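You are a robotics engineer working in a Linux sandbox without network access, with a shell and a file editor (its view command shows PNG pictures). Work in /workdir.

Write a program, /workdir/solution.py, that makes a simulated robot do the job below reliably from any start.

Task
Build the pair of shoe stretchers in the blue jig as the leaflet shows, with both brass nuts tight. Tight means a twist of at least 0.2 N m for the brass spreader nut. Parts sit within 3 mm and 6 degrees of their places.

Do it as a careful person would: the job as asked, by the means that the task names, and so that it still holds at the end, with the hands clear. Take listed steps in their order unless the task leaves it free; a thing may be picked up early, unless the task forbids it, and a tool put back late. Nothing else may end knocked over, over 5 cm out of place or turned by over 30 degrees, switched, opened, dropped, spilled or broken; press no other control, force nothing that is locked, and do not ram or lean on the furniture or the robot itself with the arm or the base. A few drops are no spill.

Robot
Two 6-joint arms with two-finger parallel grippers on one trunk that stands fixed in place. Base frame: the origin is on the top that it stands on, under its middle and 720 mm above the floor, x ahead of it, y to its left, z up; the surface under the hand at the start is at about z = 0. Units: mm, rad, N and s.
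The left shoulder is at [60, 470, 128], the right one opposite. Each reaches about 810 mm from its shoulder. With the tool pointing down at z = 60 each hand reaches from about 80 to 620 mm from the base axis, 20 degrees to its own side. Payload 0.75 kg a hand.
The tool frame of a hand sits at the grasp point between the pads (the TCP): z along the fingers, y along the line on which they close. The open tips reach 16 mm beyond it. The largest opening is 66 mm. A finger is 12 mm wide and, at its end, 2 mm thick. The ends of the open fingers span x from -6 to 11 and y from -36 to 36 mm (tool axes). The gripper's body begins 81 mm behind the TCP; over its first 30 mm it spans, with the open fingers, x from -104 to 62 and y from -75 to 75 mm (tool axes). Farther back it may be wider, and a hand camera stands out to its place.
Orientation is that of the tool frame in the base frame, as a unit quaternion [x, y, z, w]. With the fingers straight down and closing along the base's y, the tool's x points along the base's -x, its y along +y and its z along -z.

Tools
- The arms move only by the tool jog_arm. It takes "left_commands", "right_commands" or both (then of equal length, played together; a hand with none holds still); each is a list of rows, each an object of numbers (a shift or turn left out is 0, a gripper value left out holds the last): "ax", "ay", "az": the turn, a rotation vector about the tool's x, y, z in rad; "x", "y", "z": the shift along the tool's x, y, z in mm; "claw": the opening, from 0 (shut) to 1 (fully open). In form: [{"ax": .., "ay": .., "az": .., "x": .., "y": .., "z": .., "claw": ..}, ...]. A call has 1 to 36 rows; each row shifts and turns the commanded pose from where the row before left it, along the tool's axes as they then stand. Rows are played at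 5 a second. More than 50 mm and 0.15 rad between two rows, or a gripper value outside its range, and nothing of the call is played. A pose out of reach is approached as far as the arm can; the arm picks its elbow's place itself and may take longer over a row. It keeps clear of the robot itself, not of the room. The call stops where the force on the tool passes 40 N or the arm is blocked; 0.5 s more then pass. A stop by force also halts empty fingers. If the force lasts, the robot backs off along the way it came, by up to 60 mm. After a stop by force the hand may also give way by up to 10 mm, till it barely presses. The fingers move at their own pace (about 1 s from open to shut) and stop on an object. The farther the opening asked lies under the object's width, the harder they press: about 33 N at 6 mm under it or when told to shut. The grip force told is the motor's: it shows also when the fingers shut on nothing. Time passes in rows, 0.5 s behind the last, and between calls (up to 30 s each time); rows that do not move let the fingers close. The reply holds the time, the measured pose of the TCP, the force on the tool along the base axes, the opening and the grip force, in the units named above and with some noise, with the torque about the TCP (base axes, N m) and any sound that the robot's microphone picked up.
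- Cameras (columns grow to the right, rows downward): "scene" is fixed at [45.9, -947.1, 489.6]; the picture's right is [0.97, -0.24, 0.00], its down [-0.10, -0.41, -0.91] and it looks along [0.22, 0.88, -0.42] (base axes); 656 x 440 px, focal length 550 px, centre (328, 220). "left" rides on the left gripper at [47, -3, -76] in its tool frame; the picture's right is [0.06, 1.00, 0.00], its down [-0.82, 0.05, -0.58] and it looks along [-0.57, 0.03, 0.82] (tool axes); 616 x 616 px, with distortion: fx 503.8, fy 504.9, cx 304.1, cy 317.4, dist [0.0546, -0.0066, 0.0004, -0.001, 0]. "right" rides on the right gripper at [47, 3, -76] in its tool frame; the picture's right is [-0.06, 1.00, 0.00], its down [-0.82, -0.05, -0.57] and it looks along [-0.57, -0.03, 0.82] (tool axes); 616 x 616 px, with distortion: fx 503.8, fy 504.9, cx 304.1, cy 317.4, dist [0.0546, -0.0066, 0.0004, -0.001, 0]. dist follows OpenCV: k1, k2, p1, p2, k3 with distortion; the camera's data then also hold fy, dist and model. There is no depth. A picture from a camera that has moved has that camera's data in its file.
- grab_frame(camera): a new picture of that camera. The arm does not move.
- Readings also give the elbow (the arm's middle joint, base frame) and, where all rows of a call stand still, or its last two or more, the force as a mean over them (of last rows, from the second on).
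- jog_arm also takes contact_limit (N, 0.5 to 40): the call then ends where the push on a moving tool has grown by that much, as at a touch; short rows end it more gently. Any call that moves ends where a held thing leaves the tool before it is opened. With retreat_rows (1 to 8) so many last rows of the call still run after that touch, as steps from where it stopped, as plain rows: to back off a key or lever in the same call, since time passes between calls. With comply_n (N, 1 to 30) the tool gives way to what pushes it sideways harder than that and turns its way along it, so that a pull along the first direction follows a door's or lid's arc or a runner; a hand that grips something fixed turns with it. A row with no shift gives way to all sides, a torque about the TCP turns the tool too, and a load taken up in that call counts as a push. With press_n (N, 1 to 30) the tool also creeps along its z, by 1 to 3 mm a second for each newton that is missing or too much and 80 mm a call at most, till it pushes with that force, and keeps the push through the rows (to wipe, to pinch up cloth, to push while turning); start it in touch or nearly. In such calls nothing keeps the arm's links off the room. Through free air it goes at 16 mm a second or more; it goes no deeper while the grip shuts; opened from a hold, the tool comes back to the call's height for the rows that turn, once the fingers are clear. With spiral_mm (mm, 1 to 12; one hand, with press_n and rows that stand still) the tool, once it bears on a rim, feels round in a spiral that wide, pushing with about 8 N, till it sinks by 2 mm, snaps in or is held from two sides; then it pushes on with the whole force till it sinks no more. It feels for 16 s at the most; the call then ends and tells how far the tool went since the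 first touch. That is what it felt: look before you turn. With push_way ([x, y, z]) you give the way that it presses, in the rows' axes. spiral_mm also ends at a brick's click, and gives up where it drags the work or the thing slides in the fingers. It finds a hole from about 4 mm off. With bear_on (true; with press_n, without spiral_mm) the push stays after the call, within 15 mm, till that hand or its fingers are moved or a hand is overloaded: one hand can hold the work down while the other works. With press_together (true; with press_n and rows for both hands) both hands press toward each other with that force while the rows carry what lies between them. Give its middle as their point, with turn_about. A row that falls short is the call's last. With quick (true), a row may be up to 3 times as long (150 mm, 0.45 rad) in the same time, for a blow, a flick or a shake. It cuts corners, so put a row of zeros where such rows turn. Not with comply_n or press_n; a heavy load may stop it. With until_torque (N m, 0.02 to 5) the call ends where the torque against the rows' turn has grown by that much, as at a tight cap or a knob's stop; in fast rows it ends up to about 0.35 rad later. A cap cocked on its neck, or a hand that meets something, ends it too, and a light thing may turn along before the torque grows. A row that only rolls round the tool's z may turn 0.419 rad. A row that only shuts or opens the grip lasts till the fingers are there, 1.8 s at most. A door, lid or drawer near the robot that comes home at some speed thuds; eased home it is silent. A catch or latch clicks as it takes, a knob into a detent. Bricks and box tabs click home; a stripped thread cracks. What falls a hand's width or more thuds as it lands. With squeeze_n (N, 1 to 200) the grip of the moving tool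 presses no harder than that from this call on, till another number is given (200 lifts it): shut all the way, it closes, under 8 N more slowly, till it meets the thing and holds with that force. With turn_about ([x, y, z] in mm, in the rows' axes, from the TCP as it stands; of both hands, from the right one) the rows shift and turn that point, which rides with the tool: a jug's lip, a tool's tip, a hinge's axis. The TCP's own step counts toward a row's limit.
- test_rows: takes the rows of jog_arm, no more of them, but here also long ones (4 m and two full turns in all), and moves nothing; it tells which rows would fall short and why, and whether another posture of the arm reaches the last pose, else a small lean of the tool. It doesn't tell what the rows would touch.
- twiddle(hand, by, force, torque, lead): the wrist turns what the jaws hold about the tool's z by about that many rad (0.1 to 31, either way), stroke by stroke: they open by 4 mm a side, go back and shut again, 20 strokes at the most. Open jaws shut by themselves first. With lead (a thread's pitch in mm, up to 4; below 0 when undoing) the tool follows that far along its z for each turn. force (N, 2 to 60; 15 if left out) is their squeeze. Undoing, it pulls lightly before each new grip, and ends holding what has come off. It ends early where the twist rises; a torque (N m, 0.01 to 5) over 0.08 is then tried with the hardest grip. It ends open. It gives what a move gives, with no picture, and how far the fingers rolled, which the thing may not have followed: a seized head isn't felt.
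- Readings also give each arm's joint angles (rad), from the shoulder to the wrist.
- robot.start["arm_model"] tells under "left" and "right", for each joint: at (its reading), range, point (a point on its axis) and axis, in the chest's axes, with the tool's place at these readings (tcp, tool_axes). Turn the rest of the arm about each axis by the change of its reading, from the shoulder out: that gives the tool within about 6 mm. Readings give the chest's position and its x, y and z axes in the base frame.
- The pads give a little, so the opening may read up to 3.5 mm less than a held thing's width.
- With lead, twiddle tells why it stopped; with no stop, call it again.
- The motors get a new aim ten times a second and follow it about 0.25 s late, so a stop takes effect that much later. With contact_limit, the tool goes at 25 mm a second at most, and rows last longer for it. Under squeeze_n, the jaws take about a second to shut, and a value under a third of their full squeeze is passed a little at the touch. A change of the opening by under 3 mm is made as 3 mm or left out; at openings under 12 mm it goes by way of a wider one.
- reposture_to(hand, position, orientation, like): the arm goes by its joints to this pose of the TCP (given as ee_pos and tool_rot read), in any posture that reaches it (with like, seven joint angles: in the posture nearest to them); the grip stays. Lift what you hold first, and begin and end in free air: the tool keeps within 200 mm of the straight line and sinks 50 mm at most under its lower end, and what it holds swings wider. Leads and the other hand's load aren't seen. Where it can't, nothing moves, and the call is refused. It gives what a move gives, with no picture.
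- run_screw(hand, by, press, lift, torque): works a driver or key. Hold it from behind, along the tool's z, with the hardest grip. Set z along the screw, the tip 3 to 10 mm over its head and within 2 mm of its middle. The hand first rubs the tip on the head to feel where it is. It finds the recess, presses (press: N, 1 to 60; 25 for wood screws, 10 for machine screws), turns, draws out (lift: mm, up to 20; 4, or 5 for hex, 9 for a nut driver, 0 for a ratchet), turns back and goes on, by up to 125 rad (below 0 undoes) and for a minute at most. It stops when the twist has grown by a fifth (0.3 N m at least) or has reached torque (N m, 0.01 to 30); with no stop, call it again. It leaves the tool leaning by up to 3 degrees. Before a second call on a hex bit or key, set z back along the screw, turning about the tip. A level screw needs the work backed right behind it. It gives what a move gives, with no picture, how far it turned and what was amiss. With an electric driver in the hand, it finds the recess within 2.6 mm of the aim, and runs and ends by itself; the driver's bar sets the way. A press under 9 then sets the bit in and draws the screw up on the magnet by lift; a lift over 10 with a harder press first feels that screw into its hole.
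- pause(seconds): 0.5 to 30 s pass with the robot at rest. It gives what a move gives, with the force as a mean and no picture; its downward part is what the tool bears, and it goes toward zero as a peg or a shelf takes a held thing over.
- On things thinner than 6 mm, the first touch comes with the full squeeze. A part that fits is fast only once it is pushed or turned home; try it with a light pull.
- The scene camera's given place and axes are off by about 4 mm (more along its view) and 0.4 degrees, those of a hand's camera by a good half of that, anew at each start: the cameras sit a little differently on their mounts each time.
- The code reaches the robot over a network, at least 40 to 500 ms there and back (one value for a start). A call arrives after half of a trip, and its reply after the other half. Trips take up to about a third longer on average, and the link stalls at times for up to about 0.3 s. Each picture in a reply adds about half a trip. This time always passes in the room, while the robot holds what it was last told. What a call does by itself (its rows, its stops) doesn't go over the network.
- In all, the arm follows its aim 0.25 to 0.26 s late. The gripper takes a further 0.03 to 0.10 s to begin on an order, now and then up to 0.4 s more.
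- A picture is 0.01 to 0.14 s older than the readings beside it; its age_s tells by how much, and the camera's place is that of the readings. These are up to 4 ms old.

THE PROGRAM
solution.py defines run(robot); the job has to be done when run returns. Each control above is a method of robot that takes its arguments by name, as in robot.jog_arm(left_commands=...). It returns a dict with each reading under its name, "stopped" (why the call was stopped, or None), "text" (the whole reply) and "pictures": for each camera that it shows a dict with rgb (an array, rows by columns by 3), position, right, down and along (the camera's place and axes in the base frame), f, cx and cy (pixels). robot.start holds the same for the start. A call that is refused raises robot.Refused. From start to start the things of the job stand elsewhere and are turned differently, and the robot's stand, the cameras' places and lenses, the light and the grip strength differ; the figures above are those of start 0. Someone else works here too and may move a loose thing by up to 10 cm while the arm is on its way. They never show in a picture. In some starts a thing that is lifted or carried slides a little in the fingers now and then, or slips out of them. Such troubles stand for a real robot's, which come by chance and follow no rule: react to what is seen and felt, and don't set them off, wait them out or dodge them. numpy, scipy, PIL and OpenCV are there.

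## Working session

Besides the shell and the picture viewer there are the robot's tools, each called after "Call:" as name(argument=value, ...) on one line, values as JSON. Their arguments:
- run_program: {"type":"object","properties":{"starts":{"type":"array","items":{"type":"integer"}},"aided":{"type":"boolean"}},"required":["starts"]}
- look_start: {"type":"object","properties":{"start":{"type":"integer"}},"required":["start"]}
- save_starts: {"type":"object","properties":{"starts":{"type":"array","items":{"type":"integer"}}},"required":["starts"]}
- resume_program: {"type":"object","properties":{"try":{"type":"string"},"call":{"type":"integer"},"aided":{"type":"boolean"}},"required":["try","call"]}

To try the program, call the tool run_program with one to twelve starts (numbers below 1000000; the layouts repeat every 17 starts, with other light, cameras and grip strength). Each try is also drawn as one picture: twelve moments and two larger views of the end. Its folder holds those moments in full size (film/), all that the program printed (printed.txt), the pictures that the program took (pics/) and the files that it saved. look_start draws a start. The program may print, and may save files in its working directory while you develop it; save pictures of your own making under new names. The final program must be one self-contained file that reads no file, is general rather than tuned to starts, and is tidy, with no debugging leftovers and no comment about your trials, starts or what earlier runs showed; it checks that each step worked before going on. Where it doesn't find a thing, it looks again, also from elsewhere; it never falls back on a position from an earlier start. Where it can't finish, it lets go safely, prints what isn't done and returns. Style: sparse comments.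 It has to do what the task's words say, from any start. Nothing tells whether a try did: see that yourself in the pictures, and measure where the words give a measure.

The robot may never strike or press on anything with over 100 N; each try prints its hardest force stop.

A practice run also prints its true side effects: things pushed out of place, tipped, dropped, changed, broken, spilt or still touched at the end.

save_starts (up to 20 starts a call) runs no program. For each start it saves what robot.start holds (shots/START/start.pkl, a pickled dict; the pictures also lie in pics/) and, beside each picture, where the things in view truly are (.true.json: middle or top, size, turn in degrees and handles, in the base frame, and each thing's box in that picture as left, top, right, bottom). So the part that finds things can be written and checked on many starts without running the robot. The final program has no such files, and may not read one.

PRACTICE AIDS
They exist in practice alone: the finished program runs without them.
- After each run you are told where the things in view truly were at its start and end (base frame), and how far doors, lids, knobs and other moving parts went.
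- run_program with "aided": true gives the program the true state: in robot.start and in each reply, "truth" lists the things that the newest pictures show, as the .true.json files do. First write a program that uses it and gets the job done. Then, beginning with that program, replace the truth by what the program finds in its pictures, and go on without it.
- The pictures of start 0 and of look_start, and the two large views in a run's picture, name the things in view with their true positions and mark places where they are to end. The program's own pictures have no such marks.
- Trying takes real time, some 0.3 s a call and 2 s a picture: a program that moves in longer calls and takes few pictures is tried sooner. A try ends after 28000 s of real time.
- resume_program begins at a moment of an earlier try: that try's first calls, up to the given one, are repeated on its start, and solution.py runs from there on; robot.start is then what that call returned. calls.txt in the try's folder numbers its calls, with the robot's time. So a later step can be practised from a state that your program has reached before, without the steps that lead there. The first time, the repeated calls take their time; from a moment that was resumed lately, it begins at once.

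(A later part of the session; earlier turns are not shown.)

```bash
cd /workdir/my; cat src/e_parts.py src/f_cell.py
```

```text
# ---------------------------------------------------------------- finding the parts

class Kind:
    """A sort of part. Its holds are (closing axis, width, depths of the fingertips, {place: how little it is liked})."""

    def __init__(self, name, shape, tint, fair, weight_at, seat, entry, holds, twins=np.eye(4)[None]):
        self.name, self.shape, self.tint, self.fair, self.weight_at = name, shape, tint, fair, np.array(weight_at, float)
        self.seat, self.entry, self.holds, self.twins, shape.tint = seat, entry, holds, twins, tint
        self.base, self.riders = self, ()

    def grips(self):
        """Poses of the tool in the part's frame, with their widths and costs."""
        found = []
        for axis, width, depths, places in self.holds:
            along = X if axis[2] else -Z
            frame = make(rotation=np.column_stack([np.cross(axis, along), axis, along]))
            for (place, cost), depth, angle, flip in itertools.product(places.items(), depths, degrees(0, 345, 15), (0, np.pi)):
                grip = (make(place) @ frame @ turn(Y, angle) @ turn(Z, flip)
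                        @ shift(0 if self is NUT else -PAD_MIDDLE, 0, depth - FINGERTIP))
                if hand_distance(apply(inv(grip), self.shape.surface), width) > -0.7:
                    found.append((grip, width, cost + 0.15 * (max(depths) - depth)))
        return tuple(map(np.array, zip(*found)))

    def stances(self):
        """The part's poses at rest on a level top, under its centre of mass, with the angle that would tip each."""
        points = self.shape.hull - self.weight_at
        planes = planes_of(points)
        found = []
        for plane in planes[np.argsort(-planes[:, 3])]:
            down = plane[:3]
            if all(down @ pose[2, :3] > -0.9 for pose, _ in found):
                upright = make(rotation=Rotation.align_vectors([-Z], [down])[0].as_matrix())
                standing = apply(upright, points)
                foot = standing[standing[:, 2] < plane[3] + 0.2, :2]
                room = -ConvexHull(foot, qhull_options='QJ').equations[:, 2].max()
                if room > 0.5:
                    found.append((shift(z=-plane[3]) @ upright @ make(-self.weight_at), np.arctan2(room, -plane[3])))
        return found


class Part:
    def __init__(self, kind, pose):
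        self.kind, self.shape, self.pose = kind, kind.shape, pose
        self.station, self.looks, self.tight, self.misses = None, 0, False, 0

    @property
    def points(self):
        return apply(self.pose, self.shape.surface)

    @property
    def place(self):
        return apply(self.pose, self.shape.middle)


def toe_kind(name, hand):
    return Kind(name, toe_shape(hand), 'cedar', 0.77, (44, 14 * hand, 14), shift(140, 10 * hand, 4), 26.5, [
        (Y, 32.8, (0, 3, 6), {(x, 16.4 * hand, 12): abs(x - 32) / 25 for x in (14, 18, 22, 32, 42, 52)}),
        (Z, 33.4, (0, 4), {(x, 9 * hand, 16.7): 0.5 for x in (14, 28, 42)}),
        (unit(hand * Y - Z), 44.5, (4, 8), {(x, 15.4 * hand, 17.2): 2 for x in (20, 32, 44)}),
        (unit(hand * Y + Z), 37.7, (5, 9), {(x, 13.8 * hand, 13.2): 3 for x in (20, 32, 44)})])


SPINE = Kind('spine', spine_shape(), 'steel', 0.66, (121, 0, 9), shift(-118.3, 0, POCKET_FLOOR), JIG_TOP - POCKET_FLOOR, [
    (Y, 26.1, (5, 8), {(x, 0, 15): (120 - x) / 10 for x in (80, 92, 104, 108, 112, 116, 120)}),
    (Z, 9.1, (11, 15), {(x, 0, 14.9): 3 + (116 - x) / 10 for x in (96, 106, 116)})])
LEFT_TOE, RIGHT_TOE = toe_kind('left toe half', 1), toe_kind('right toe half', -1)
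HEEL = Kind('heel block', heel_shape(), 'cedar', 0.77, (-25, 0, 20), shift(49.9, 0, 4), 26.5, [
    (Y, 45.2, (2, 6), {(x, 0, z): abs(x + 22) / 20 + (z - 14) / 30 for x in (-12, -22, -30) for z in (14, 22)}),
    (X, 54.6, (2, 6), {(-27.3, 0, z): 1.5 for z in (14, 22)}),
    (Z, 42.3, (5,), {(x, y, 21.1): 0.5 for x in (-12, -24, -34) for y in (-8, 0, 8)})])
WEDGE = Kind('wedge', wedge_shape(), 'black', 0.7, (0, 0, 16.8), shift(170, 0, 18.6), 38.8, [
    (X, 30.0, (3, 7), {(0, 0, 10): 0.2, (0, 0, 16): 0, (0, 0, 22): 0.3}),
    (Y, 40.0, (0, 2, 5), {(x, 0, 22.5): 0.4 for x in (-5, 0, 5)}),
    (Z, 26.9, (3, 7), {(x, 0, 13.45): 1.5 for x in (-8, 0, 8)})], turn(Z, degrees(0, 180, 180)))
NUT = Kind('nut', nut_shape(), 'brass', 0.65, (0, 0, 6), shift(170, 0, 45.5), 11.9, [
    *((axis, 25.4, (1.5, 3), {(0, 0, 6): 0}) for axis in at(ring(0, 0, 1, 12)[:6], 0)),
    (Z, 12.0, (-3, 2), {(0, 0, 6): 2})],
    np.concatenate([turn(Z, degrees(0, 15, 15)) @ flip for flip in (np.eye(4), shift(z=12) @ turn(X, np.pi))]))
KINDS = (SPINE, LEFT_TOE, RIGHT_TOE, HEEL, WEDGE, NUT)


@functools.lru_cache
def laden_spine(riders):
    """A spine with parts of these kinds on it, as one sort of part."""
    shape = Shape()
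    shape.include(SPINE.shape, np.zeros(3))
    for rider in riders:
        shape.include(rider.shape, rider.seat[:3, 3])
    kind = Kind('stretcher', shape, 'cedar', 0.6, SPINE.weight_at, SPINE.seat, SPINE.entry, SPINE.holds[:1])
    kind.base, kind.riders, kind.stances = SPINE, riders, SPINE.stances[:1]
    return kind


def ground(points):
    x, y = np.abs(points[..., 0]), np.abs(points[..., 1])
    return np.where((x < 135) & (y < 105), JIG_TOP, np.where((x < 150) & (y < 420), MAT, TABLE))


def hover(shape, pose):
    points = apply(pose, shape.sparse)
    return (points[..., 2] - ground(points)).min(-1)


def silhouette(view, shape, pose, screen, cell, half):
    """What the shape hides of a square that lies in the xy plane of a screen's frame."""
    image, back = np.zeros((2 * half + 1,) * 2, np.float32), inv(screen)
    eye = apply(back, view.pose[:3, 3])
    for corners in shape.corners:
        rays = apply(back @ pose, corners) - eye
        flat = (eye[:2] - rays[:, :2] * eye[2] / np.minimum(rays[:, 2:], -1)) / cell + half
        cv2.fillConvexPoly(image, cv2.convexHull((flat[:, ::-1] * 16).astype(np.int32)), 1, shift=4)
    return image


def square(screen, cell, half):
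    return apply(screen, np.dstack([*np.mgrid[-half:half + 1, -half:half + 1] * cell, np.zeros((2 * half + 1,) * 2)]))


def best_views(views, points, count):
    """The pictures that show these points best, from different sides, and the share that the second best shows."""
    ways = np.array([view.pose[:3, 3] - points.mean(0) for view in views]).reshape(-1, 3)
    shown = np.array([view.shows(points[None]).mean() for view in views]) * (unit(ways)[:, 2] > 0.5)
    worth, chosen = shown ** 2 * (shown > 0.2) / np.sqrt(norm(ways) + 100), []
    while len(chosen) < count and worth.any():
        i = worth.argmax()
        chosen.append(views[i])
        worth = worth * np.minimum(1, 0.3 + 2 * norm(unit(ways) - unit(ways[i])))
        worth[i] = 0
    return chosen, np.sort(np.r_[0, 0, shown])[-2]


def likeness(view, points, kind):
    return np.max([view.evidence(points, tint) for tint in {piece.tint for piece in (kind.base, *kind.riders)}], 0)


def overlap(kind, pose, views):
    """How well the shape's silhouette agrees with the area of its colour."""
    cell, inside, whole = kind.shape.radius / 45, 0.0, 1.0
    for view in views:
        screen = make(apply(pose, kind.shape.middle), view.pose[:3, :3]) @ DOWN
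        evidence = likeness(view, square(screen, cell, 62), kind)
        shade = silhouette(view, kind.shape, pose, screen, cell, 62)
        rim = cv2.dilate(shade, np.ones((int(10 / cell),) * 2)) - shade
        inside += (shade * np.maximum(evidence, 0)).sum()
        whole += (shade * np.abs(evidence) + rim * np.maximum(evidence, 0)).sum()
    return inside / whole


LOOSE, LEVEL = stiffness(8, 8, 5, 0.2, 0.2, 0.3), stiffness(8, 8, 0.1, 0.003, 0.003, 0.3)


def refine(kind, pose, views, blockers, prior=LOOSE, spans=(8, 8, 5, 5, 3, 2.5), pivot=None):
    """The pose that fits the pictures, near a given one, and a score of up to 1 for it."""
    if kind is SPINE and prior is LOOSE:
        pose, spans = align(kind.shape, pose, views, spans[:-2], LEVEL, blockers=blockers)[0], spans[-3:]
    pose, share, _ = align(kind.shape, pose, views, spans, prior, pivot, blockers)
    return pose, (share + overlap(kind, pose, views)) / 2


def guesses(kind, place, views, attitudes, lifts, count):
    """The poses near a place whose silhouettes cover the part's colour best."""
    shape = kind.shape
    cell, half, reach = (shape.radius / 36, 46, 26) if kind.base is SPINE else (shape.radius / 18, 24, 12)
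    maps = [likeness(view, square(make(place), cell, half + reach), kind) for view in views]
    poses = make(place) @ attitudes @ make(-shape.middle)
    poses[:, 2, 3] -= hover(shape, poses)
    poses = np.concatenate([shift(z=lift) @ poses for lift in lifts])
    below = place[2] - apply(poses, shape.middle[None])[:, 0, 2]
    if len(lifts) > 1:
        poses = poses[np.argsort(np.abs(below - 3))[:3 * len(attitudes)]]
    else:
        poses[:, 2, 3] += np.maximum(below - 15, 0)
    scores = []
    for pose in poses:
        match = sum(cv2.matchTemplate(evidence, silhouette(view, shape, pose, make(place), cell, half), cv2.TM_CCORR)
                    for view, evidence in zip(views, maps))
        pose[:2, 3] += (np.array(np.unravel_index(match.argmax(), match.shape)) - reach) * cell
        scores.append(match.max() * cell ** 2)
    chosen = []
    for i in np.argsort(scores)[::-1]:
        if all(apart(kind, poses[i], other)[1] > 8 / shape.radius + 0.1 for _, other in chosen):
            chosen.append((scores[i], poses[i]))
            if len(chosen) == count:
                break
    return chosen


def apart(kind, a, b):
    """The distance and the angle between two poses of a part, up to its symmetry."""
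    distance = norm(apply(a, kind.shape.middle) - apply(b, kind.shape.middle))
    if kind is NUT:
        return distance, np.arccos(min(abs(a[:3, 2] @ b[:3, 2]), 1))
    cosine = (np.einsum('ij,nij->n', b[:3, :3], (a @ kind.twins)[:, :3, :3]).max() - 1) / 2
    return distance, np.arccos(np.clip(cosine, -1, 1))


def sunk(kind, pose, blockers):
    """How far a part in this pose would reach into the ground or into other things, beyond what its holes allow."""
    points, depths = apply(pose, kind.shape.surface[::3]), [0, -hover(kind.shape, pose) - 1 - 3 * (kind is SPINE)]
    for shape, place in blockers:
        local = apply(inv(place), points)
        if norm(local - shape.middle).min() < shape.radius:
            depths += [-outside(planes, local).min() - 3 for planes in shape.solids]
    return max(depths)


def identify(tint, place, views, blockers):
    """The part that best explains a patch of colour, with its score."""
    kinds = [kind for kind in KINDS if kind.tint == tint]
    around = at(ring(0, 0, kinds[0].shape.radius, 12), 0)
    views = best_views(views, place + np.vstack([around * 0.8, around * 0.3]), 4)[0]
    piled = tint != 'steel' and (np.abs(place[:2]) < (140, 125)).all()
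    random, best, found = np.random.default_rng(len(blockers)), (0.0, None), []
    for stage in range(3 if views else 0):
        earlier, found = found, []
        for kind in kinds:
            if stage == 1:
                near = [pose for _, pose, other in earlier[:4] if other is kind]
                attitudes = [exp6(np.c_[np.zeros((100, 3)), random.normal(0, 0.05 if kind is SPINE else 0.22, (100, 3))])
                             @ pose for pose in near]
            elif stage == 2 and kind is not SPINE:
                attitudes = [make(rotation=Rotation.random(200 if kind is NUT else 1000, random).as_matrix())]
            else:
                attitudes = [turn(Z, degrees(0, 355, 5 if kind is SPINE else 10)) @ pose
                             for pose, _ in (kind.stances[:1] if kind is SPINE and stage == 0 else kind.stances[:6])]
            if attitudes:
                attitudes = make(rotation=np.concatenate(attitudes)[:, :3, :3])
                lifts = np.arange(0, 57, 7.0) if piled else [0.0]
                found += [(*guess, kind) for guess in guesses(kind, place, views[:3], attitudes, lifts, 4)]
        found.sort(key=lambda guess: -guess[0])
        for cover, pose, kind in found:
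            if cover > max(0.8 * found[0][0], 100):
                pose, score = refine(kind, pose, views, blockers)
                best = max(best, (score - 0.02 * sunk(kind, pose, blockers), Part(kind, pose)), key=lambda pair: pair[0])
        if best[0] > GOOD[tint] or best[0] < POOR - 0.1 * piled:
            break
    return best


GOOD, POOR, FAIR = {'cedar': 0.87, 'steel': 0.78, 'black': 0.8, 'brass': 0.83}, 0.5, 0.68


def discover(views, parts, furniture, places):
    """Add to the parts whatever else the pictures show over these places, given as a grid."""
    for tint in ('cedar', 'steel', 'black', 'brass'):
        tried, misses, changed = np.zeros(places.shape[:2], bool), 0, True
        while misses < 3:
            blockers = [(part.shape, part.pose) for part in parts]
            if changed:
                for view in views:
                    view.cover(blockers, furniture)
                maps = np.array([agreement(views, places + Z * height, tint) - height / 500 for height in HEIGHTS])
            level, *cell = np.unravel_index((maps * ~tried).argmax(), maps.shape)
            complete = all(sum(part.kind is kind for part in parts) >= 2 for kind in KINDS if kind.tint == tint)
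            if (maps * ~tried).max() < (0.55 if complete else 0.3):
                break
            place = places[tuple(cell)] + Z * HEIGHTS[level]
            score, part = identify(tint, place, views, blockers)
            changed = score > FAIR and (score > GOOD[tint] or sum(other.kind is part.kind for other in parts) < 2)
            tried |= norm((places - place)[..., :2]) < (12 if changed else 30)
            LOG(tint, place, round(maps[level, cell[0], cell[1]], 2), round(score, 2), part and part.kind.name)
            if changed:
                parts.append(part)
            else:
                misses += 1


def agreement(views, points, tint):
    """How far all pictures agree that there is something of this tint at each point."""
    votes = np.array([view.evidence(points, tint) for view in views])
    agreed = np.where(votes > 0, votes, 2 * votes).sum(0) / (np.abs(votes).sum(0) + 0.4)
    return cv2.GaussianBlur(np.maximum(agreed, 0), (0, 0), {'brass': 1.3, 'black': 1.7}.get(tint, 2.5))


HEIGHTS = (7, 17, 28, 39, 50)


# ---------------------------------------------------------------- moving among things

HAND_PLANES = [planes_of(points) for points in HAND_BODY]
FINGER_PLANES = planes_of(FINGER)
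HAND_POINTS = np.vstack([skin(points, 16.0) for points in HAND_BODY])
FINGER_POINTS = skin(FINGER, 7.0)


def hand_distance(points, opening):
    """How far points, given in the tool's frame, keep from the hand."""
    points = points[(np.abs(points - [-23, 0, -107]) < [115, 106, 153]).all(1)]
    if not len(points):
        return 30.0
    folded = np.c_[points[:, 0], np.abs(points[:, 1]) - opening / 2, points[:, 2]]
    upper = points[points[:, 2] < -33]
    return min([30.0, outside(FINGER_PLANES, folded).min()]
               + [outside(planes, upper).min() for planes in HAND_PLANES if len(upper)])


class Cell:
    """The two arms and what is known of the things around them."""

    def __init__(self, robot):
        self.arms = [Arm(robot, 'left'), Arm(robot, 'right')]
        self.parts, self.fixtures, self.ceiling, self.failures = [], [], 110.0, []
        self.random = np.random.default_rng(0)

    @staticmethod
    def rest(arm):
        return inverse(shift(230, -arm.side * 150, 90) @ DOWN, arm.side)

    def furnish(self, low=-280, high=280):
        """Set up the things that stand fast, with the leaflet between these y."""
        base, margins = self.arms[0].root @ make(-self.arms[0].shoulder), []
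        solids = [apply(base, at(ring(0, 0, 55), -10, 70)), apply(base, at(ring(0, 0, 35), 0, 500)),
                  np.vstack([at(box(166, 420, low, high), 0), at(box(350, 420, low, high), 280)])]
        for arm in self.arms:
            solids += [apply(arm.root, at(ring(0, 0, 90), -128, 60)), apply(arm.root, at(ring(0, 0, 116), -138, -106))]
            margins.append(planes_of(apply(arm.root, at(ring(0, 0, 110, 24), -50, 60))))
        self.furniture = Shape()
        for points in solids:
            self.furniture.solid(points, drawn=False)
        self.fixtures = [planes_of(BOARD), planes_of(JIG.hull), *self.furniture.solids, *margins]

    def find_leaflet(self, views):
        """Narrow the leaflet's place down to where no bare table shows."""
        y = np.arange(-300, 301, 5.0)
        points = np.stack(np.meshgrid((200, 210, 220, 230), y, 0.0), -1)[:, :, 0]
        for view in views:
            view.cover((), Shape())
        bare = (np.array([view.evidence(points, 'table') for view in views]) > 0).all(2).any(0)
        middles = y[np.abs(y) <= 75]
        clash = (np.abs(y - middles[:, None]) < 205) @ bare.astype(int)
        middles = middles[clash <= clash.min() + 1]
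        self.furnish(middles.min() - 215, middles.max() + 215)

    def others(self, but=None):
        return [part for part in self.parts if part is not but]

    def blockers(self, but=None):
        return [(part.shape, part.pose) for part in self.others(but)]

    def clearance(self, tool, opening, load=None, ignore=None):
        """The least gap between the hand, with a load whose pose is given in the tool's frame, and its surroundings."""
        mine = [FINGER_POINTS + Y * opening / 2, (FINGER_POINTS + Y * opening / 2) * [1, -1, 1], HAND_POINTS]
        if load:
            mine.append(apply(load.pose, load.shape.sparse))
        mine = apply(tool, np.vstack(mine))
        gap = mine[:, 2].min() - self.ceiling
        low, high = mine.min(0), mine.max(0)
        for planes in self.fixtures:
            if ((np.where(planes[:, :3] > 0, low, high) * planes[:, :3]).sum(1) + planes[:, 3]).max() < 30:
                gap = min(gap, outside(planes, mine).min())
        near = np.vstack([PEGS.surface] + [part.points for part in self.others(ignore)
                                           if (np.abs(part.place - (low + high) / 2) < (high - low) / 2 + part.shape.radius + 30).all()])
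        near = apply(inv(tool), near[((near > low - 30) & (near < high + 30)).all(1)])
        gap = min(gap, hand_distance(near, opening))
        if load and len(near):
            near = apply(inv(load.pose), near)
            near = near[norm(near - load.shape.middle) < load.shape.radius + 30]
            if len(near):
                gap = min(gap, outside(load.shape.envelope, near).min())
        return gap

    def travel(self, arm, goal, opening=None):
        """Go to joint readings by the lowest arch that keeps clear of everything."""
        span, width = goal - arm.aim, max(arm.opening, opening or 0)
        distance = norm(arm.tool(goal)[:3, 3] - arm.tool()[:3, 3])
        count = int(max(distance / (25 if arm.load else 40), np.abs(span).max() / 0.13)) + 2
        wanted = min(16 if arm.load else 28, *(self.clearance(arm.tool(q), width, arm.load) - 2 for q in (arm.q, goal)))
        best = (-np.inf, None)
        for lift, steep in ((0, 0), (.07, 0), (.15, 0), (.07, 1), (.15, 1), (.28, 0), (.28, 1), (.45, 1)):
            t = np.linspace(0, 1, count + 1)
            arch = np.minimum(1, 4 * np.minimum(t, 1 - t))
            if steep:
                t, arch = np.r_[0, 0, t, 1, 1], np.r_[0, .5, np.ones(count + 1), .5, 0]
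            path = arm.aim + t[:, None] * span + arch[:, None] * lift * np.array([0, -1, 0, 0, 0.7, 0])
            path[1:-1] = np.clip(path[1:-1], LOWEST, HIGHEST)
            gap = np.inf
            for tool in arm.tool(np.vstack([path[1:-1], (path[1:] + path[:-1]) / 2])):
                gap = min(gap, self.clearance(tool, width, arm.load))
                if gap <= best[0]:
                    break
            best = max(best, (gap, path), key=lambda option: option[0])
            if gap >= wanted:
                break
        if best[0] < min(wanted, 3) - 3:
            raise Trouble(f'the {arm.name} arm finds no free way')
        arm.follow([*best[1][1:], goal], opening)

    def park(self, arm):
        if np.abs(arm.q - self.rest(arm)).max() > 0.1:
            self.travel(arm, self.rest(arm))

    def use(self, arm):
        self.park(self.arms[arm is self.arms[0]])

    def snap(self, arm):
        view = View(arm, arm.picture())
        held = [(arm.load.shape, view.tool @ arm.load.pose)] if arm.load else []
        calibrate(view, self.blockers() + held)
        return view

    def viewpoints(self, arm, targets, distances, pitches=degrees(-10, 35, 15)):
        """Joint readings and camera poses from which the arm can look straight at the targets."""
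        facing = (turn(Z, degrees(0, 340, 20))[:, None] @ turn(Y, pitches) @ DOWN).reshape(-1, 4, 4)
        facing = facing @ make(rotation=arm.eye[:3, :3])
        cameras = np.concatenate([make(target) @ facing @ shift(z=-d) for target in targets for d in distances])
        q, margin = arm.solve(cameras @ inv(arm.eye))
        fine = (margin > 0) & (q[:, 2] > 0.58)
        return q[fine], cameras[fine]

    def visit(self, arm, q, cost, gap=20):
        """Take a picture from the cheapest free one of these joint readings. Gives it with its index."""
        self.use(arm)
        for i in np.argsort(cost)[:150]:
            if np.isfinite(cost[i]) and self.clearance(arm.tool(q[i]), MAX_OPENING) > gap:
                self.travel(arm, q[i], MAX_OPENING)
                return self.snap(arm), i
        raise Trouble(f'the {arm.name} arm finds no place to look from')

    def find_bench(self, arm):
        """Look for the jig, and take it as the arm's frame."""
        probe = View(arm, arm.first)
        for distance, x in itertools.product((390, 430), (330, 260, 400)):
            q, cameras = self.viewpoints(arm, [(x, 0, JIG_TOP)], [distance], degrees(-10, 30, 5))
            rim = at(skin(at(JIG_RIM, 0, 1), 20)[:, :2] * 1.15, JIG_TOP) + X * x
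            shown = np.array([probe.sees(rim).mean() for probe.pose in cameras])
            self.use(arm)
            self.travel(arm, q[np.argmax(shown - cameras[:, 2, 2] - 0.03 * norm(q - arm.q))], MAX_OPENING)
            view = View(arm, arm.picture())
            jig = find_jig(view)
            if jig is not None:
                arm.base = inv(jig) @ arm.base
                view.update()
                if calibrate(view, ()):
                    return
                arm.base = make(arm.shoulder)
        raise Trouble('the jig is not to be seen')

    def learn_arm(self, arm):
        """Look at the jig from the places that tell most about the arm."""
        if not arm.sightings:
            self.find_bench(arm)
        probe = View(arm, arm.first)
        q, cameras = self.viewpoints(arm, [(x, arm.side * 25, JIG_TOP) for x in (-50, 40)], (230, 280, 340))
        jacobians, rim = arm.camera_model(q)[1], skin(at(JIG_RIM, JIG_TOP - 1, JIG_TOP), 20)
        rim = rim[(np.abs(rim[:, :2]) > JIG_RIM.max(0) - 10).any(1)]
        shown = np.array([probe.sees(rim).mean() for probe.pose in cameras])
        fixed = 20 * np.maximum(0.4 - shown, 0) + 0.3 * np.maximum(-arm.side * cameras[:, 1, 3] - 50, 0)
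        for _ in range(16):
            spread, span = arm.doubt(cameras, jacobians)
            news = np.linalg.slogdet(np.linalg.inv(VIEW_NOISE) @ spread)[1]
            risk = np.maximum(span - 45 * shown, 0) * (span > 10)
            fixed[self.visit(arm, q, fixed + 0.5 * risk + 0.5 * norm((q - arm.q) * TRAVEL) - news)[1]] = np.inf
            if arm.calibrated:
                return
        raise Trouble(f'the {arm.name} camera does not make out the jig')

    def survey(self, arm):
        """Pictures that show every place on the arm's side of the table twice."""
        grid = np.mgrid[-290:231:40, -20:521:40].reshape(2, -1).T * [1, arm.side] + self.random.uniform(-15, 15, 2)
        places = at(grid, 20)
        blocked = np.array([outside(planes, places) < 10 for planes in self.furniture.solids])
        places = places[~blocked.any(0) | (places[:, 0] > 150) & (np.abs(places[:, 1]) > 170)]
        q, cameras = self.viewpoints(arm, places[self.random.permutation(len(places))[:70]], (310,), degrees(10, 35, 12))
        probe, shown = View(arm, arm.first), []
        around = places[:, None] + at(ring(0, 0, 45, 6), 0)
        for probe.pose in cameras:
            shown.append(probe.sees(around).all(1) & (unit(probe.pose[:3, 3] - places)[:, 2] > 0.75))
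        shown, views = np.array(shown), []
        need = 2.0 * shown.any(0)
        while len(views) < 14 and (shown @ need).max() > 5:
            view, i = self.visit(arm, q, -(shown @ need) / (4 + norm((q - arm.q) * TRAVEL)))
            views.append(view)
            need = np.where(shown[i], (need > 1) * 0.5, need)
            shown[norm(cameras[:, :3, 3] - cameras[i, :3, 3]) < 50] = False
        return views
```

```bash
cd /workdir/my; cat src/g_plan.py; sed -n 1,270p src/h_job.py
```

```text
# ---------------------------------------------------------------- choosing grips

REGRIP = 6.0


def grip_room(cell, part, pose, grip, width):
    """The gap that the fingers have on their way to a grip, and the opening that gives it."""
    tool, options = pose @ grip, []
    tools = make(np.outer((0, 8, 20, 45), way_in(tool))) @ tool
    own = apply(inv(tools) @ pose, part.shape.surface).reshape(-1, 3)
    for opening in np.minimum(width + np.array([6, 10, 18]), MAX_OPENING):
        inner = hand_distance(own, opening)
        gap = min(inner, *(cell.clearance(t, opening, ignore=part) for t in tools))
        options.append((gap + 0.1 * inner, gap, opening))
        if gap < inner - 0.5 and gap < options[0][1] - 0.3 or gap < 0 < inner:
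            break
    return max(options)[1:]


def strain(cell, poses, grips):
    """For each pose of a part, arm and grip, how awkward the arm's posture is."""
    cost = np.full((len(poses), 2, len(grips)), np.inf, np.float32)
    upward = np.einsum('nj,gjk->ngk', poses[:, 2, :3], grips[:, :3, :3])
    n, g = np.nonzero((upward[..., 2] < -0.55) & (np.abs(upward[..., 1]) < 0.62))
    tools = poses[n] @ grips[g]
    lowest = (tools[:, 2, :3] @ np.vstack([FINGER, FINGER * [1, -1, 1], *HAND_BODY]).T).min(1) + tools[:, 2, 3]
    fine = lowest > ground(poses[n, :3, 3]).clip(max=MAT) - 11
    n, g, tools = n[fine], g[fine], tools[fine]
    awkward = 2 * np.arccos(-tools[:, 2, 2].clip(-1, 1)) ** 2
    for failed in cell.failures:
        near = np.exp(-(norm(tools[:, :3, 3] - failed[:3, 3]) / 20) ** 2)
        awkward += near * (0.5 + 3 * np.exp(-2 * ((tools - failed)[:, :3, :3] ** 2).sum((1, 2))))
    for a, arm in enumerate(cell.arms):
        margin = np.minimum(arm.solve(tools)[1], arm.solve(shift(z=60) @ tools)[1] + 0.05)
        cost[n, a, g] = np.where(margin > 0.05, awkward + 40 * np.maximum(0.3 - margin, 0) ** 2, np.inf)
    return cost


def rests(cell, part):
    """Poses in which the part could be put down on level, free ground, with a cost for each."""
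    origin, cell_size = np.array([-320, -500]), 4
    places = np.moveaxis(np.mgrid[-320:165:cell_size, -500:501:cell_size], 0, -1).astype(float)
    level = ground(places)
    points = np.dstack([places, level + 5])
    free = (cv2.morphologyEx(level, cv2.MORPH_GRADIENT, np.ones((3, 3))) == 0) & (level < JIG_TOP)
    for planes in cell.furniture.solids:
        free &= outside(planes, points) > 0
    cells = ((np.vstack([PEGS.surface] + [other.points for other in cell.others(part)])[:, :2] - origin) / cell_size).round()
    free[tuple(np.clip(cells, 0, np.array(free.shape) - 1).astype(int).T)] = False
    space = cv2.distanceTransform(np.pad(free[1:-1, 1:-1], 1).astype(np.uint8), cv2.DIST_L2, 5) * cell_size
    worth, spots = np.minimum(space, 80), []
    for y in (0, 0, 0, 220, 220, -220, -220):
        best = np.unravel_index((worth - 0.25 * np.abs(places[..., 1] - y)).argmax(), space.shape)
        spots.append([*places[best], level[best]])
        worth = np.where(norm(places - places[best]) < 60, -100, worth)
    stances = np.array([pose for pose, tipping in part.kind.stances if tipping > 0.3])
    yaws = turn(Z, degrees(0, 15, 15) if part.kind is NUT else degrees(0, 330, 30))
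    poses = (make(spots)[:, None, None] @ yaws[:, None] @ stances).reshape(-1, 4, 4)
    cells = ((apply(poses, part.shape.sparse)[..., :2] - origin) / cell_size).round()
    cells = np.clip(cells, 0, np.array(free.shape) - 1).astype(int)
    room = space[cells[..., 0], cells[..., 1]].min(1)
    cost = np.maximum(35 - room, 0) / 15 + norm(poses[:, :2, 3] - part.place[:2]) / 1000
    return poses[room > 8], cost[room > 8]


def plan(cell, part, goals, holder=None, least_gap=1.2):
    """The first move of the cheapest chain of picks and put-downs that takes a part to a goal, or with none, aside."""
    grips, widths, dislike = part.kind.grips
    if holder:
        grips, widths, dislike = np.r_[inv(holder.load.pose)[None], grips], np.r_[holder.width, widths], np.r_[0, dislike]
    spare, spare_cost = rests(cell, part)
    aside = goals is None
    goals = spare[np.argsort(spare_cost)[:80]] if aside else goals
    poses, first = np.concatenate([part.pose[None], goals, spare]), 1 + len(goals)
    cost = strain(cell, poses, grips) + dislike.astype(np.float32)
    if holder:
        cost[0] = np.inf
        cost[0, cell.arms.index(holder), 0] = 0
        if part.misses >= 5 and not aside:
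            cost[1:first, :, 0] = np.inf
    if part.kind is NUT and not aside:
        cost[1:first, :, norm(grips[:, :2, 2]) > 0.3] = np.inf
    cost[1:first] += 4 * np.maximum(np.arccos(-(goals[:, None] @ grips)[..., 2, 2].clip(-1, 1)) - 0.3, 0)[:, None]
    openings = {(0, 0): None} if holder else {}
    while True:
        best, onward = cost[1:first].min(0), np.zeros(cost.shape[1:], int) - 1
        layers = []
        for _ in range(4):
            layers.append((best, onward))
            via = (cost[first:] + best).reshape(len(spare), -1)
            through = cost[first:] + (via.min(1, initial=np.inf) + spare_cost + REGRIP).astype(np.float32)[:, None, None]
            if (cost[0] + best).min() < through.min(initial=np.inf) + cost[0].min():
                break
            better = through.min(0, initial=np.inf) < best
            best, onward = np.where(better, through.min(0), best), np.where(better, through.argmin(0), -1)
        total, chain, node = (cost[0] + layers[-1][0]).min(), [], 0
        if not np.isfinite(total):
            raise Trouble(f'no grip takes the {part.kind.name} to its place')
        while node == 0 or node >= first:
            best, onward = layers.pop()
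            a, g = np.unravel_index((cost[node] + best).argmin(), best.shape)
            while onward[a, g] < 0 and layers:
                onward = layers.pop()[1]
            chain.append((node, a, g))
            node = first + onward[a, g] if onward[a, g] >= 0 else 1 + cost[1:first, a, g].argmin()
            chain.append((node, a, g))
        unchecked = {(node, g) for node, _, g in chain} - set(openings)
        if not unchecked:
            (_, a, g), (node, _, _) = chain[:2]
            LOG('plan', part.kind.name, round(float(total), 1), len(openings), [(int(n), int(a), int(g)) for n, a, g in chain])
            return Move(total, cell.arms[a], grips[g], widths[g], openings[0, g], poses[node],
                        node < first and not aside, openings[node, g])
        for node, g in unchecked:
            gap, openings[node, g] = grip_room(cell, part, poses[node], grips[g], widths[g])
            needed = least_gap if node == 0 or holder and g == 0 and node >= first else 0 if holder and g == 0 else 1.2
            cost[node, :, g] += 0.25 * max(5 - gap, 0) ** 2 if gap > needed else np.inf


Move = collections.namedtuple('Move', 'cost arm grip width before pose final after')


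# ---------------------------------------------------------------- the job

STEPS = [(kind, station) for kind in KINDS for station in (1, -1)]
IN_HAND, ON_PINS = stiffness(3, 0.7, 3, 0.04, 0.15, 0.04), stiffness(1.5, 1.5, 6, 0.04, 0.04, 0.04)
SEATED, ON_STUD = stiffness(0.7, 0.7, 0.05, 0.001, 0.001, 0.008), stiffness(0.25, 0.25, 1.5, 0.01, 0.01, 0.1)
LEAD_IN, PITCH, ROUND_NUT = 5.6, 1.0, 40.0
SNUG, TIGHT = 0.24, 0.31
TIPS = np.array([[PAD_MIDDLE, 0, FINGERTIP]])


def grid_around(place, half_x, half_y):
    cells = np.moveaxis(np.mgrid[-half_x:half_x + 1:4.0, -half_y:half_y + 1:4.0], 0, -1) + place[:2]
    return np.dstack([cells, ground(cells)])


def heading(pose):
    return np.arctan2(pose[1, 0], pose[0, 0])


def in_pocket(pose, station):
    """The pose nearest to this one that a spine can have in its pocket."""
    middle, home = SPINE.shape.middle, shift(y=station * STATION) @ SPINE.seat
    off = np.clip(apply(inv(home) @ pose, middle) - middle, -1.6, 1.6)
    return home @ shift(*(middle + off)[:2]) @ turn(Z, np.clip(heading(pose), -0.018, 0.018)) @ shift(*-middle[:2])


def sits(part, base):
    """Whether a part is in its seat on a spine with this pose, or a spine in the pocket with it."""
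    kind, pose = part.kind, inv(base @ part.kind.seat) @ part.pose
    off, angle = apply(pose, kind.shape.middle) - kind.shape.middle, apart(kind, pose, np.eye(4))[1]
    if kind is NUT:
        return norm(off[:2]) < 3 and -2.5 < off[2] < LEAD_IN + 3 and angle < 0.2
    rise = off[2] + norm(pose[2, :2] * np.ptp(kind.shape.hull, axis=0)[:2]) / 2
    return norm(off[:2]) < 2.7 and off[2] > -2.7 and rise < {SPINE: 2.1, WEDGE: 3.2}.get(kind, 2.7) and angle < 0.1


class Job(Cell):
    def __init__(self, robot):
        super().__init__(robot)
        self.unsure, self.counted, self.searches, self.inspected = [], 0, 0, False

    # what is done

    def seated(self, kind, station):
        return next((part for part in self.parts if part.kind is kind and part.station == station), None)

    def support(self, kind, station):
        return shift(y=station * STATION) if kind.base is SPINE else self.seated(SPINE, station).pose

    def goal(self, kind, station):
        return self.support(kind, station) @ kind.seat

    def undone(self):
        return [(kind, station) for kind, station in STEPS
                if not self.seated(kind, station) or kind is NUT and not self.seated(kind, station).tight]

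    def rise(self, part, station):
        return part.place[2] - apply(self.goal(part.kind, station), part.shape.middle)[2]

    def riders(self, spine):
        return [part for kind in KINDS[1:] for part in self.parts if part.kind is kind and sits(part, spine.pose)]

    def take_stock(self):
        for part in self.parts:
            part.station = None
        for (kind, station), part in itertools.product(STEPS, self.parts):
            if part.kind is kind and not self.seated(kind, station) and (kind is SPINE or self.seated(SPINE, station)):
                if sits(part, self.support(kind, station)):
                    part.station, part.pose = station, in_pocket(part.pose, station) if kind is SPINE else part.pose
        for part in self.parts:
            part.tight = part.tight and bool(part.station) and self.rise(part, part.station) < 2.2

    def lump(self):
        """Count a spine that has left its pocket and the parts on it as one thing."""
        for spine in [part for part in self.parts if part.kind is SPINE and not part.station]:
            riders = self.riders(spine)
            if riders:
                self.parts = [part for part in self.others(spine) if part not in riders]
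                self.parts.append(Part(laden_spine(tuple(rider.kind for rider in riders)), spine.pose))
                self.parts[-1].looks = spine.looks
                LOG('lumped', len(riders), spine.place)

    def split(self):
        for whole in [part for part in self.parts if part.kind.riders]:
            self.parts = self.others(whole) + [Part(kind, whole.pose @ kind.seat) for kind in whole.kind.riders]
            self.parts.append(Part(SPINE, whole.pose))
            self.parts[-1].looks = whole.looks + 1

    def obstacles(self, kind, station):
        """The loose parts that lie on a seat or close by it."""
        found = []
        for part in self.parts:
            points = part.points[(part.points[:, 2] > JIG_TOP) & (ground(part.points) == JIG_TOP)]
            flat = apply(inv(self.goal(kind, station)), points) * [1, 1, 0] + 4 * Z
            if not part.station and (outside(kind.shape.envelope, flat) < 14).any():
                found.append(part)
        return found

    # looking

    def refit(self, part, views, prior, spans=(8, 5, 3, 2.5)):
        blockers = self.blockers(part) + [(arm.load.shape, view.tool @ arm.load.pose) for arm in self.arms
                                          for view in views[:1] if arm.load and view.arm is arm]
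        for view in views:
            view.cover(blockers, self.furniture)
        return refine(part.kind, part.pose, views, blockers, prior, spans)

    def recheck(self, part, views):
        """Measure a known part anew, and forget it if it is plainly gone."""
        views = [view for view in views if view.sees(part.points[::20]).any()]
        for view in views:
            view.cover(self.blockers(part), self.furniture)
        chosen, shown = best_views(views, part.points[::5], 4)
        if len(chosen) < 2:
            return
        laden = part.kind is SPINE and self.riders(part)
        pose, score = self.refit(part, chosen, SEATED if laden else ON_PINS if part.station else LOOSE)
        LOG('review', part.kind.name, part.station, part.place, round(score, 2), round(shown, 2), log6(inv(part.pose) @ pose) * [1, 1, 1, 57, 57, 57])
        if score > (FAIR if part.station else GOOD[part.kind.tint]):
            part.pose = pose
        elif shown > 0.45 and not laden:
            better, other = identify(part.kind.tint, part.place, views, self.blockers(part))
            LOG('instead', round(better, 2), other and (other.kind.name, other.place))
            if better > max(score + 0.03, FAIR - 0.05):
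                other.looks = part.looks
                self.parts[self.parts.index(part)] = other
            elif score > (POOR if part.station else FAIR - 0.08):
                part.pose = pose
            else:
                self.parts.remove(part)

    def trace(self, spine, views):
        """Little shows of a laden spine, so see with the parts on it whether it has moved."""
        riders = [part for part in self.riders(spine) if part.station == spine.station]
        if not riders:
            return
        whole = Part(laden_spine(tuple(part.kind for part in riders)), spine.pose)
        blockers = [(part.shape, part.pose) for part in self.others(spine) if part not in riders]
        views = [view for view in views if view.sees(whole.points[::20]).any()]
        for view in views:
            view.cover(blockers, self.furniture)
        views, shown = best_views(views, whole.points[::20], 4)
        if shown < 0.35:
            return
        pose, score = refine(whole.kind, whole.pose, views, blockers, ON_PINS, (8, 5, 3, 2.5))
        LOG('trace', spine.station, len(riders), round(score, 2), round(shown, 2), log6(inv(whole.pose @ shift(103, 0, 29)) @ pose @ shift(103, 0, 29)) * [1, 1, 1, 57, 57, 57])
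        if score < FAIR:
            for _, guess in guesses(whole.kind, whole.place, views[:3], turn(Z, degrees(0, 356, 4)), [0.0], 4):
                other, better = refine(whole.kind, guess, views, blockers)
                LOG('traced', round(better, 2), other[:3, 3], heading(other))
                if better > score + 0.05:
                    pose, score = other, better
        if score > whole.kind.fair and not (spine.station and sits(Part(SPINE, pose), self.support(SPINE, spine.station))):
            for part in (spine, *riders):
                part.pose, part.station = pose @ inv(whole.pose) @ part.pose, None

    def review(self, views, places):
        """Bring the list of parts up to date with new pictures."""
        for view in views:
            view.update()
        self.split()
        for spine in [part for part in self.parts if part.kind is SPINE]:
            self.trace(spine, views)
        for part in sorted(self.parts, key=lambda part: (not part.station, KINDS.index(part.kind))):
            self.recheck(part, views)
        discover(views, self.parts, self.furniture, places)
        self.take_stock()

    def look_round(self, place, distance, count=3):
        """Pictures of a place from several sides."""
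        arm = self.arms[int(place[1] < 0)]
        q, cameras = self.viewpoints(arm, [place], (distance, distance + 40), degrees(-10, 40, 10))
        ways, views = unit(cameras[:, :3, 3] - place), []
        cost = 0.02 * norm(cameras[:, :3, 3] - place) + 15 * np.maximum(0.85 - ways[:, 2], 0) + self.random.random(len(q))
        for _ in range(count):
            view, i = self.visit(arm, q, cost + 0.7 * norm((q - arm.q) * TRAVEL))
            cost = cost + 12 * np.maximum(0.65 - norm(ways - ways[i]), 0)
            views.append(view)
        return views

    def examine(self, place):
        """Find out what lies at a place, and look wider if a part is missing."""
        for distance, reach in ((220, 100), (330, 180)):
            self.review(self.look_round(place, distance), grid_around(place, reach, reach))
            if len(self.parts) >= self.counted:
                break
        else:
            self.search()
        for part in self.parts:
            part.looks += norm(part.place - place) < 30

    def search(self):
        views = [view for arm in self.arms[::-1] for view in self.survey(arm)]
        if self.searches:
            views += [view for y in (STATION, -STATION) for x in (50, -60)
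                      for view in self.look_round(np.array([x, y, JIG_TOP]), 220)]
        self.find_leaflet(views)
        self.review(views, grid_around(np.array([-20, 0]), 280, 520))
        self.ceiling, self.counted, self.searches = TABLE, min(len(self.parts), len(STEPS)), self.searches + 1
        LOG('found', len(self.parts), [(p.kind.name, p.place.round().tolist()) for p in self.parts if not p.station])

    def track_spine(self, station, view, weight):
        spine = self.seated(SPINE, station)
        pose, score = self.refit(spine, [view], SEATED, (6, 4, 3))
        LOG('spine', round(score, 2), log6(inv(spine.pose @ shift(170)) @ pose @ shift(170)) * [1, 1, 1, 57, 57, 57])
        if score > 0.45:
            spine.pose = in_pocket(spine.pose @ exp6(log6(inv(spine.pose) @ pose) * weight), station)

    def cluttered(self, view, place, reach):
        """Whether the picture shows something unknown near a place."""
        view.cover(self.blockers(), self.furniture)
        places = grid_around(place, reach, reach) + 8 * Z
        return max(agreement([view], places, tint).max() for tint in TINTS) > 0.55

    def look_at_load(self, arm, doubt=0.05):
        """Measure the pose of the part in the hand. Gives the picture, and whether the part is where it was.

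        One picture says little about the distance from the camera, so that is taken to stay, unless the part has slid.
        """
        part, view = arm.load, self.snap(arm)
        view.cover((), Shape())
        pivot, known = view.tool @ shift(PAD_MIDDLE, 0, 10), view.tool @ part.pose

        def fit(motion, fixed, sigma):
            prior = IN_HAND + np.pad(np.outer(fixed, fixed), (0, 3)) / sigma ** 2
            return refine(part.kind, pivot @ motion @ inv(pivot) @ known, [view], (), prior, (14, 9, 6, 4, 3), pivot)

        pose, score = fit(np.eye(4), unit(apply(inv(pivot), view.pose[:3, 3])), doubt)
        moved = log6(inv(pivot) @ pose @ inv(known) @ pivot)
        if score < part.kind.fair or norm(moved[[0, 2]]) > 1.5 or abs(moved[4]) > 0.06:
            down, score = unit(-view.tool[2, :3] * [1, 0, 1]), score - 0.04 * (norm(moved[[0, 2]]) > 1.5)
            for angle, slide in itertools.product((0, -0.25, 0.25, -0.55, 0.55, -0.9, 0.9), (0, 5, -5, 10)):
                other, better = fit(make(slide * down) @ turn(Y, angle), np.cross(Y, down), 0.6)
                if better > score + 0.02:
                    pose, score = other, better
                    LOG('slid', angle, slide, round(score, 2))
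                if score > part.kind.fair:
                    break
        moved = log6(inv(pivot) @ pose @ inv(known) @ pivot)
        LOG('load', round(score, 2), moved * [1, 1, 1, 57, 57, 57], arm.opening)
        if score < POOR:
            part.misses = 5
        else:
            part.pose = inv(view.tool) @ pose
        return view, score >= POOR and norm(moved[:3]) < 2 and norm(moved[3:]) < 0.07

    # handling

    def pick(self, part, move):
        arm, up = move.arm, way_in(part.pose @ move.grip)
        self.failures.append(part.pose @ move.grip)
        self.use(arm)
        self.travel(arm, arm.solve(make(65 * up) @ part.pose @ move.grip)[0], MAX_OPENING)
        view = self.snap(arm)
        pose, score = self.refit(part, [view], LEVEL)
        distance, angle = apart(part.kind, pose, part.pose)
        LOG('confirm', part.kind.name, round(score, 2), round(distance, 1), round(angle * 57, 1), part.looks)
        self.unsure.append(part.place)
        if score > (0.55 if part.looks else FAIR) and distance < 5 and angle < 0.12:
            part.pose = pose
        elif part.looks < 3:
            return self.failures.pop()
        if not part.looks and self.cluttered(view, apply(pose, move.grip[:3, 3]), 48):
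            LOG('cluttered')
            return self.failures.pop()
        slack = arm.tool(view.q) @ inv(view.tool)
        target = slack @ part.pose @ move.grip
        height = np.clip(part.points[:, 2].max() - apply(target, TIPS)[0, 2] + 4, 10, 30)
        arm.glide(make((height + 18) * up) @ target, opening=move.before)
        arm.settle(make(height * up) @ target, up, TIPS, 1.2)
```

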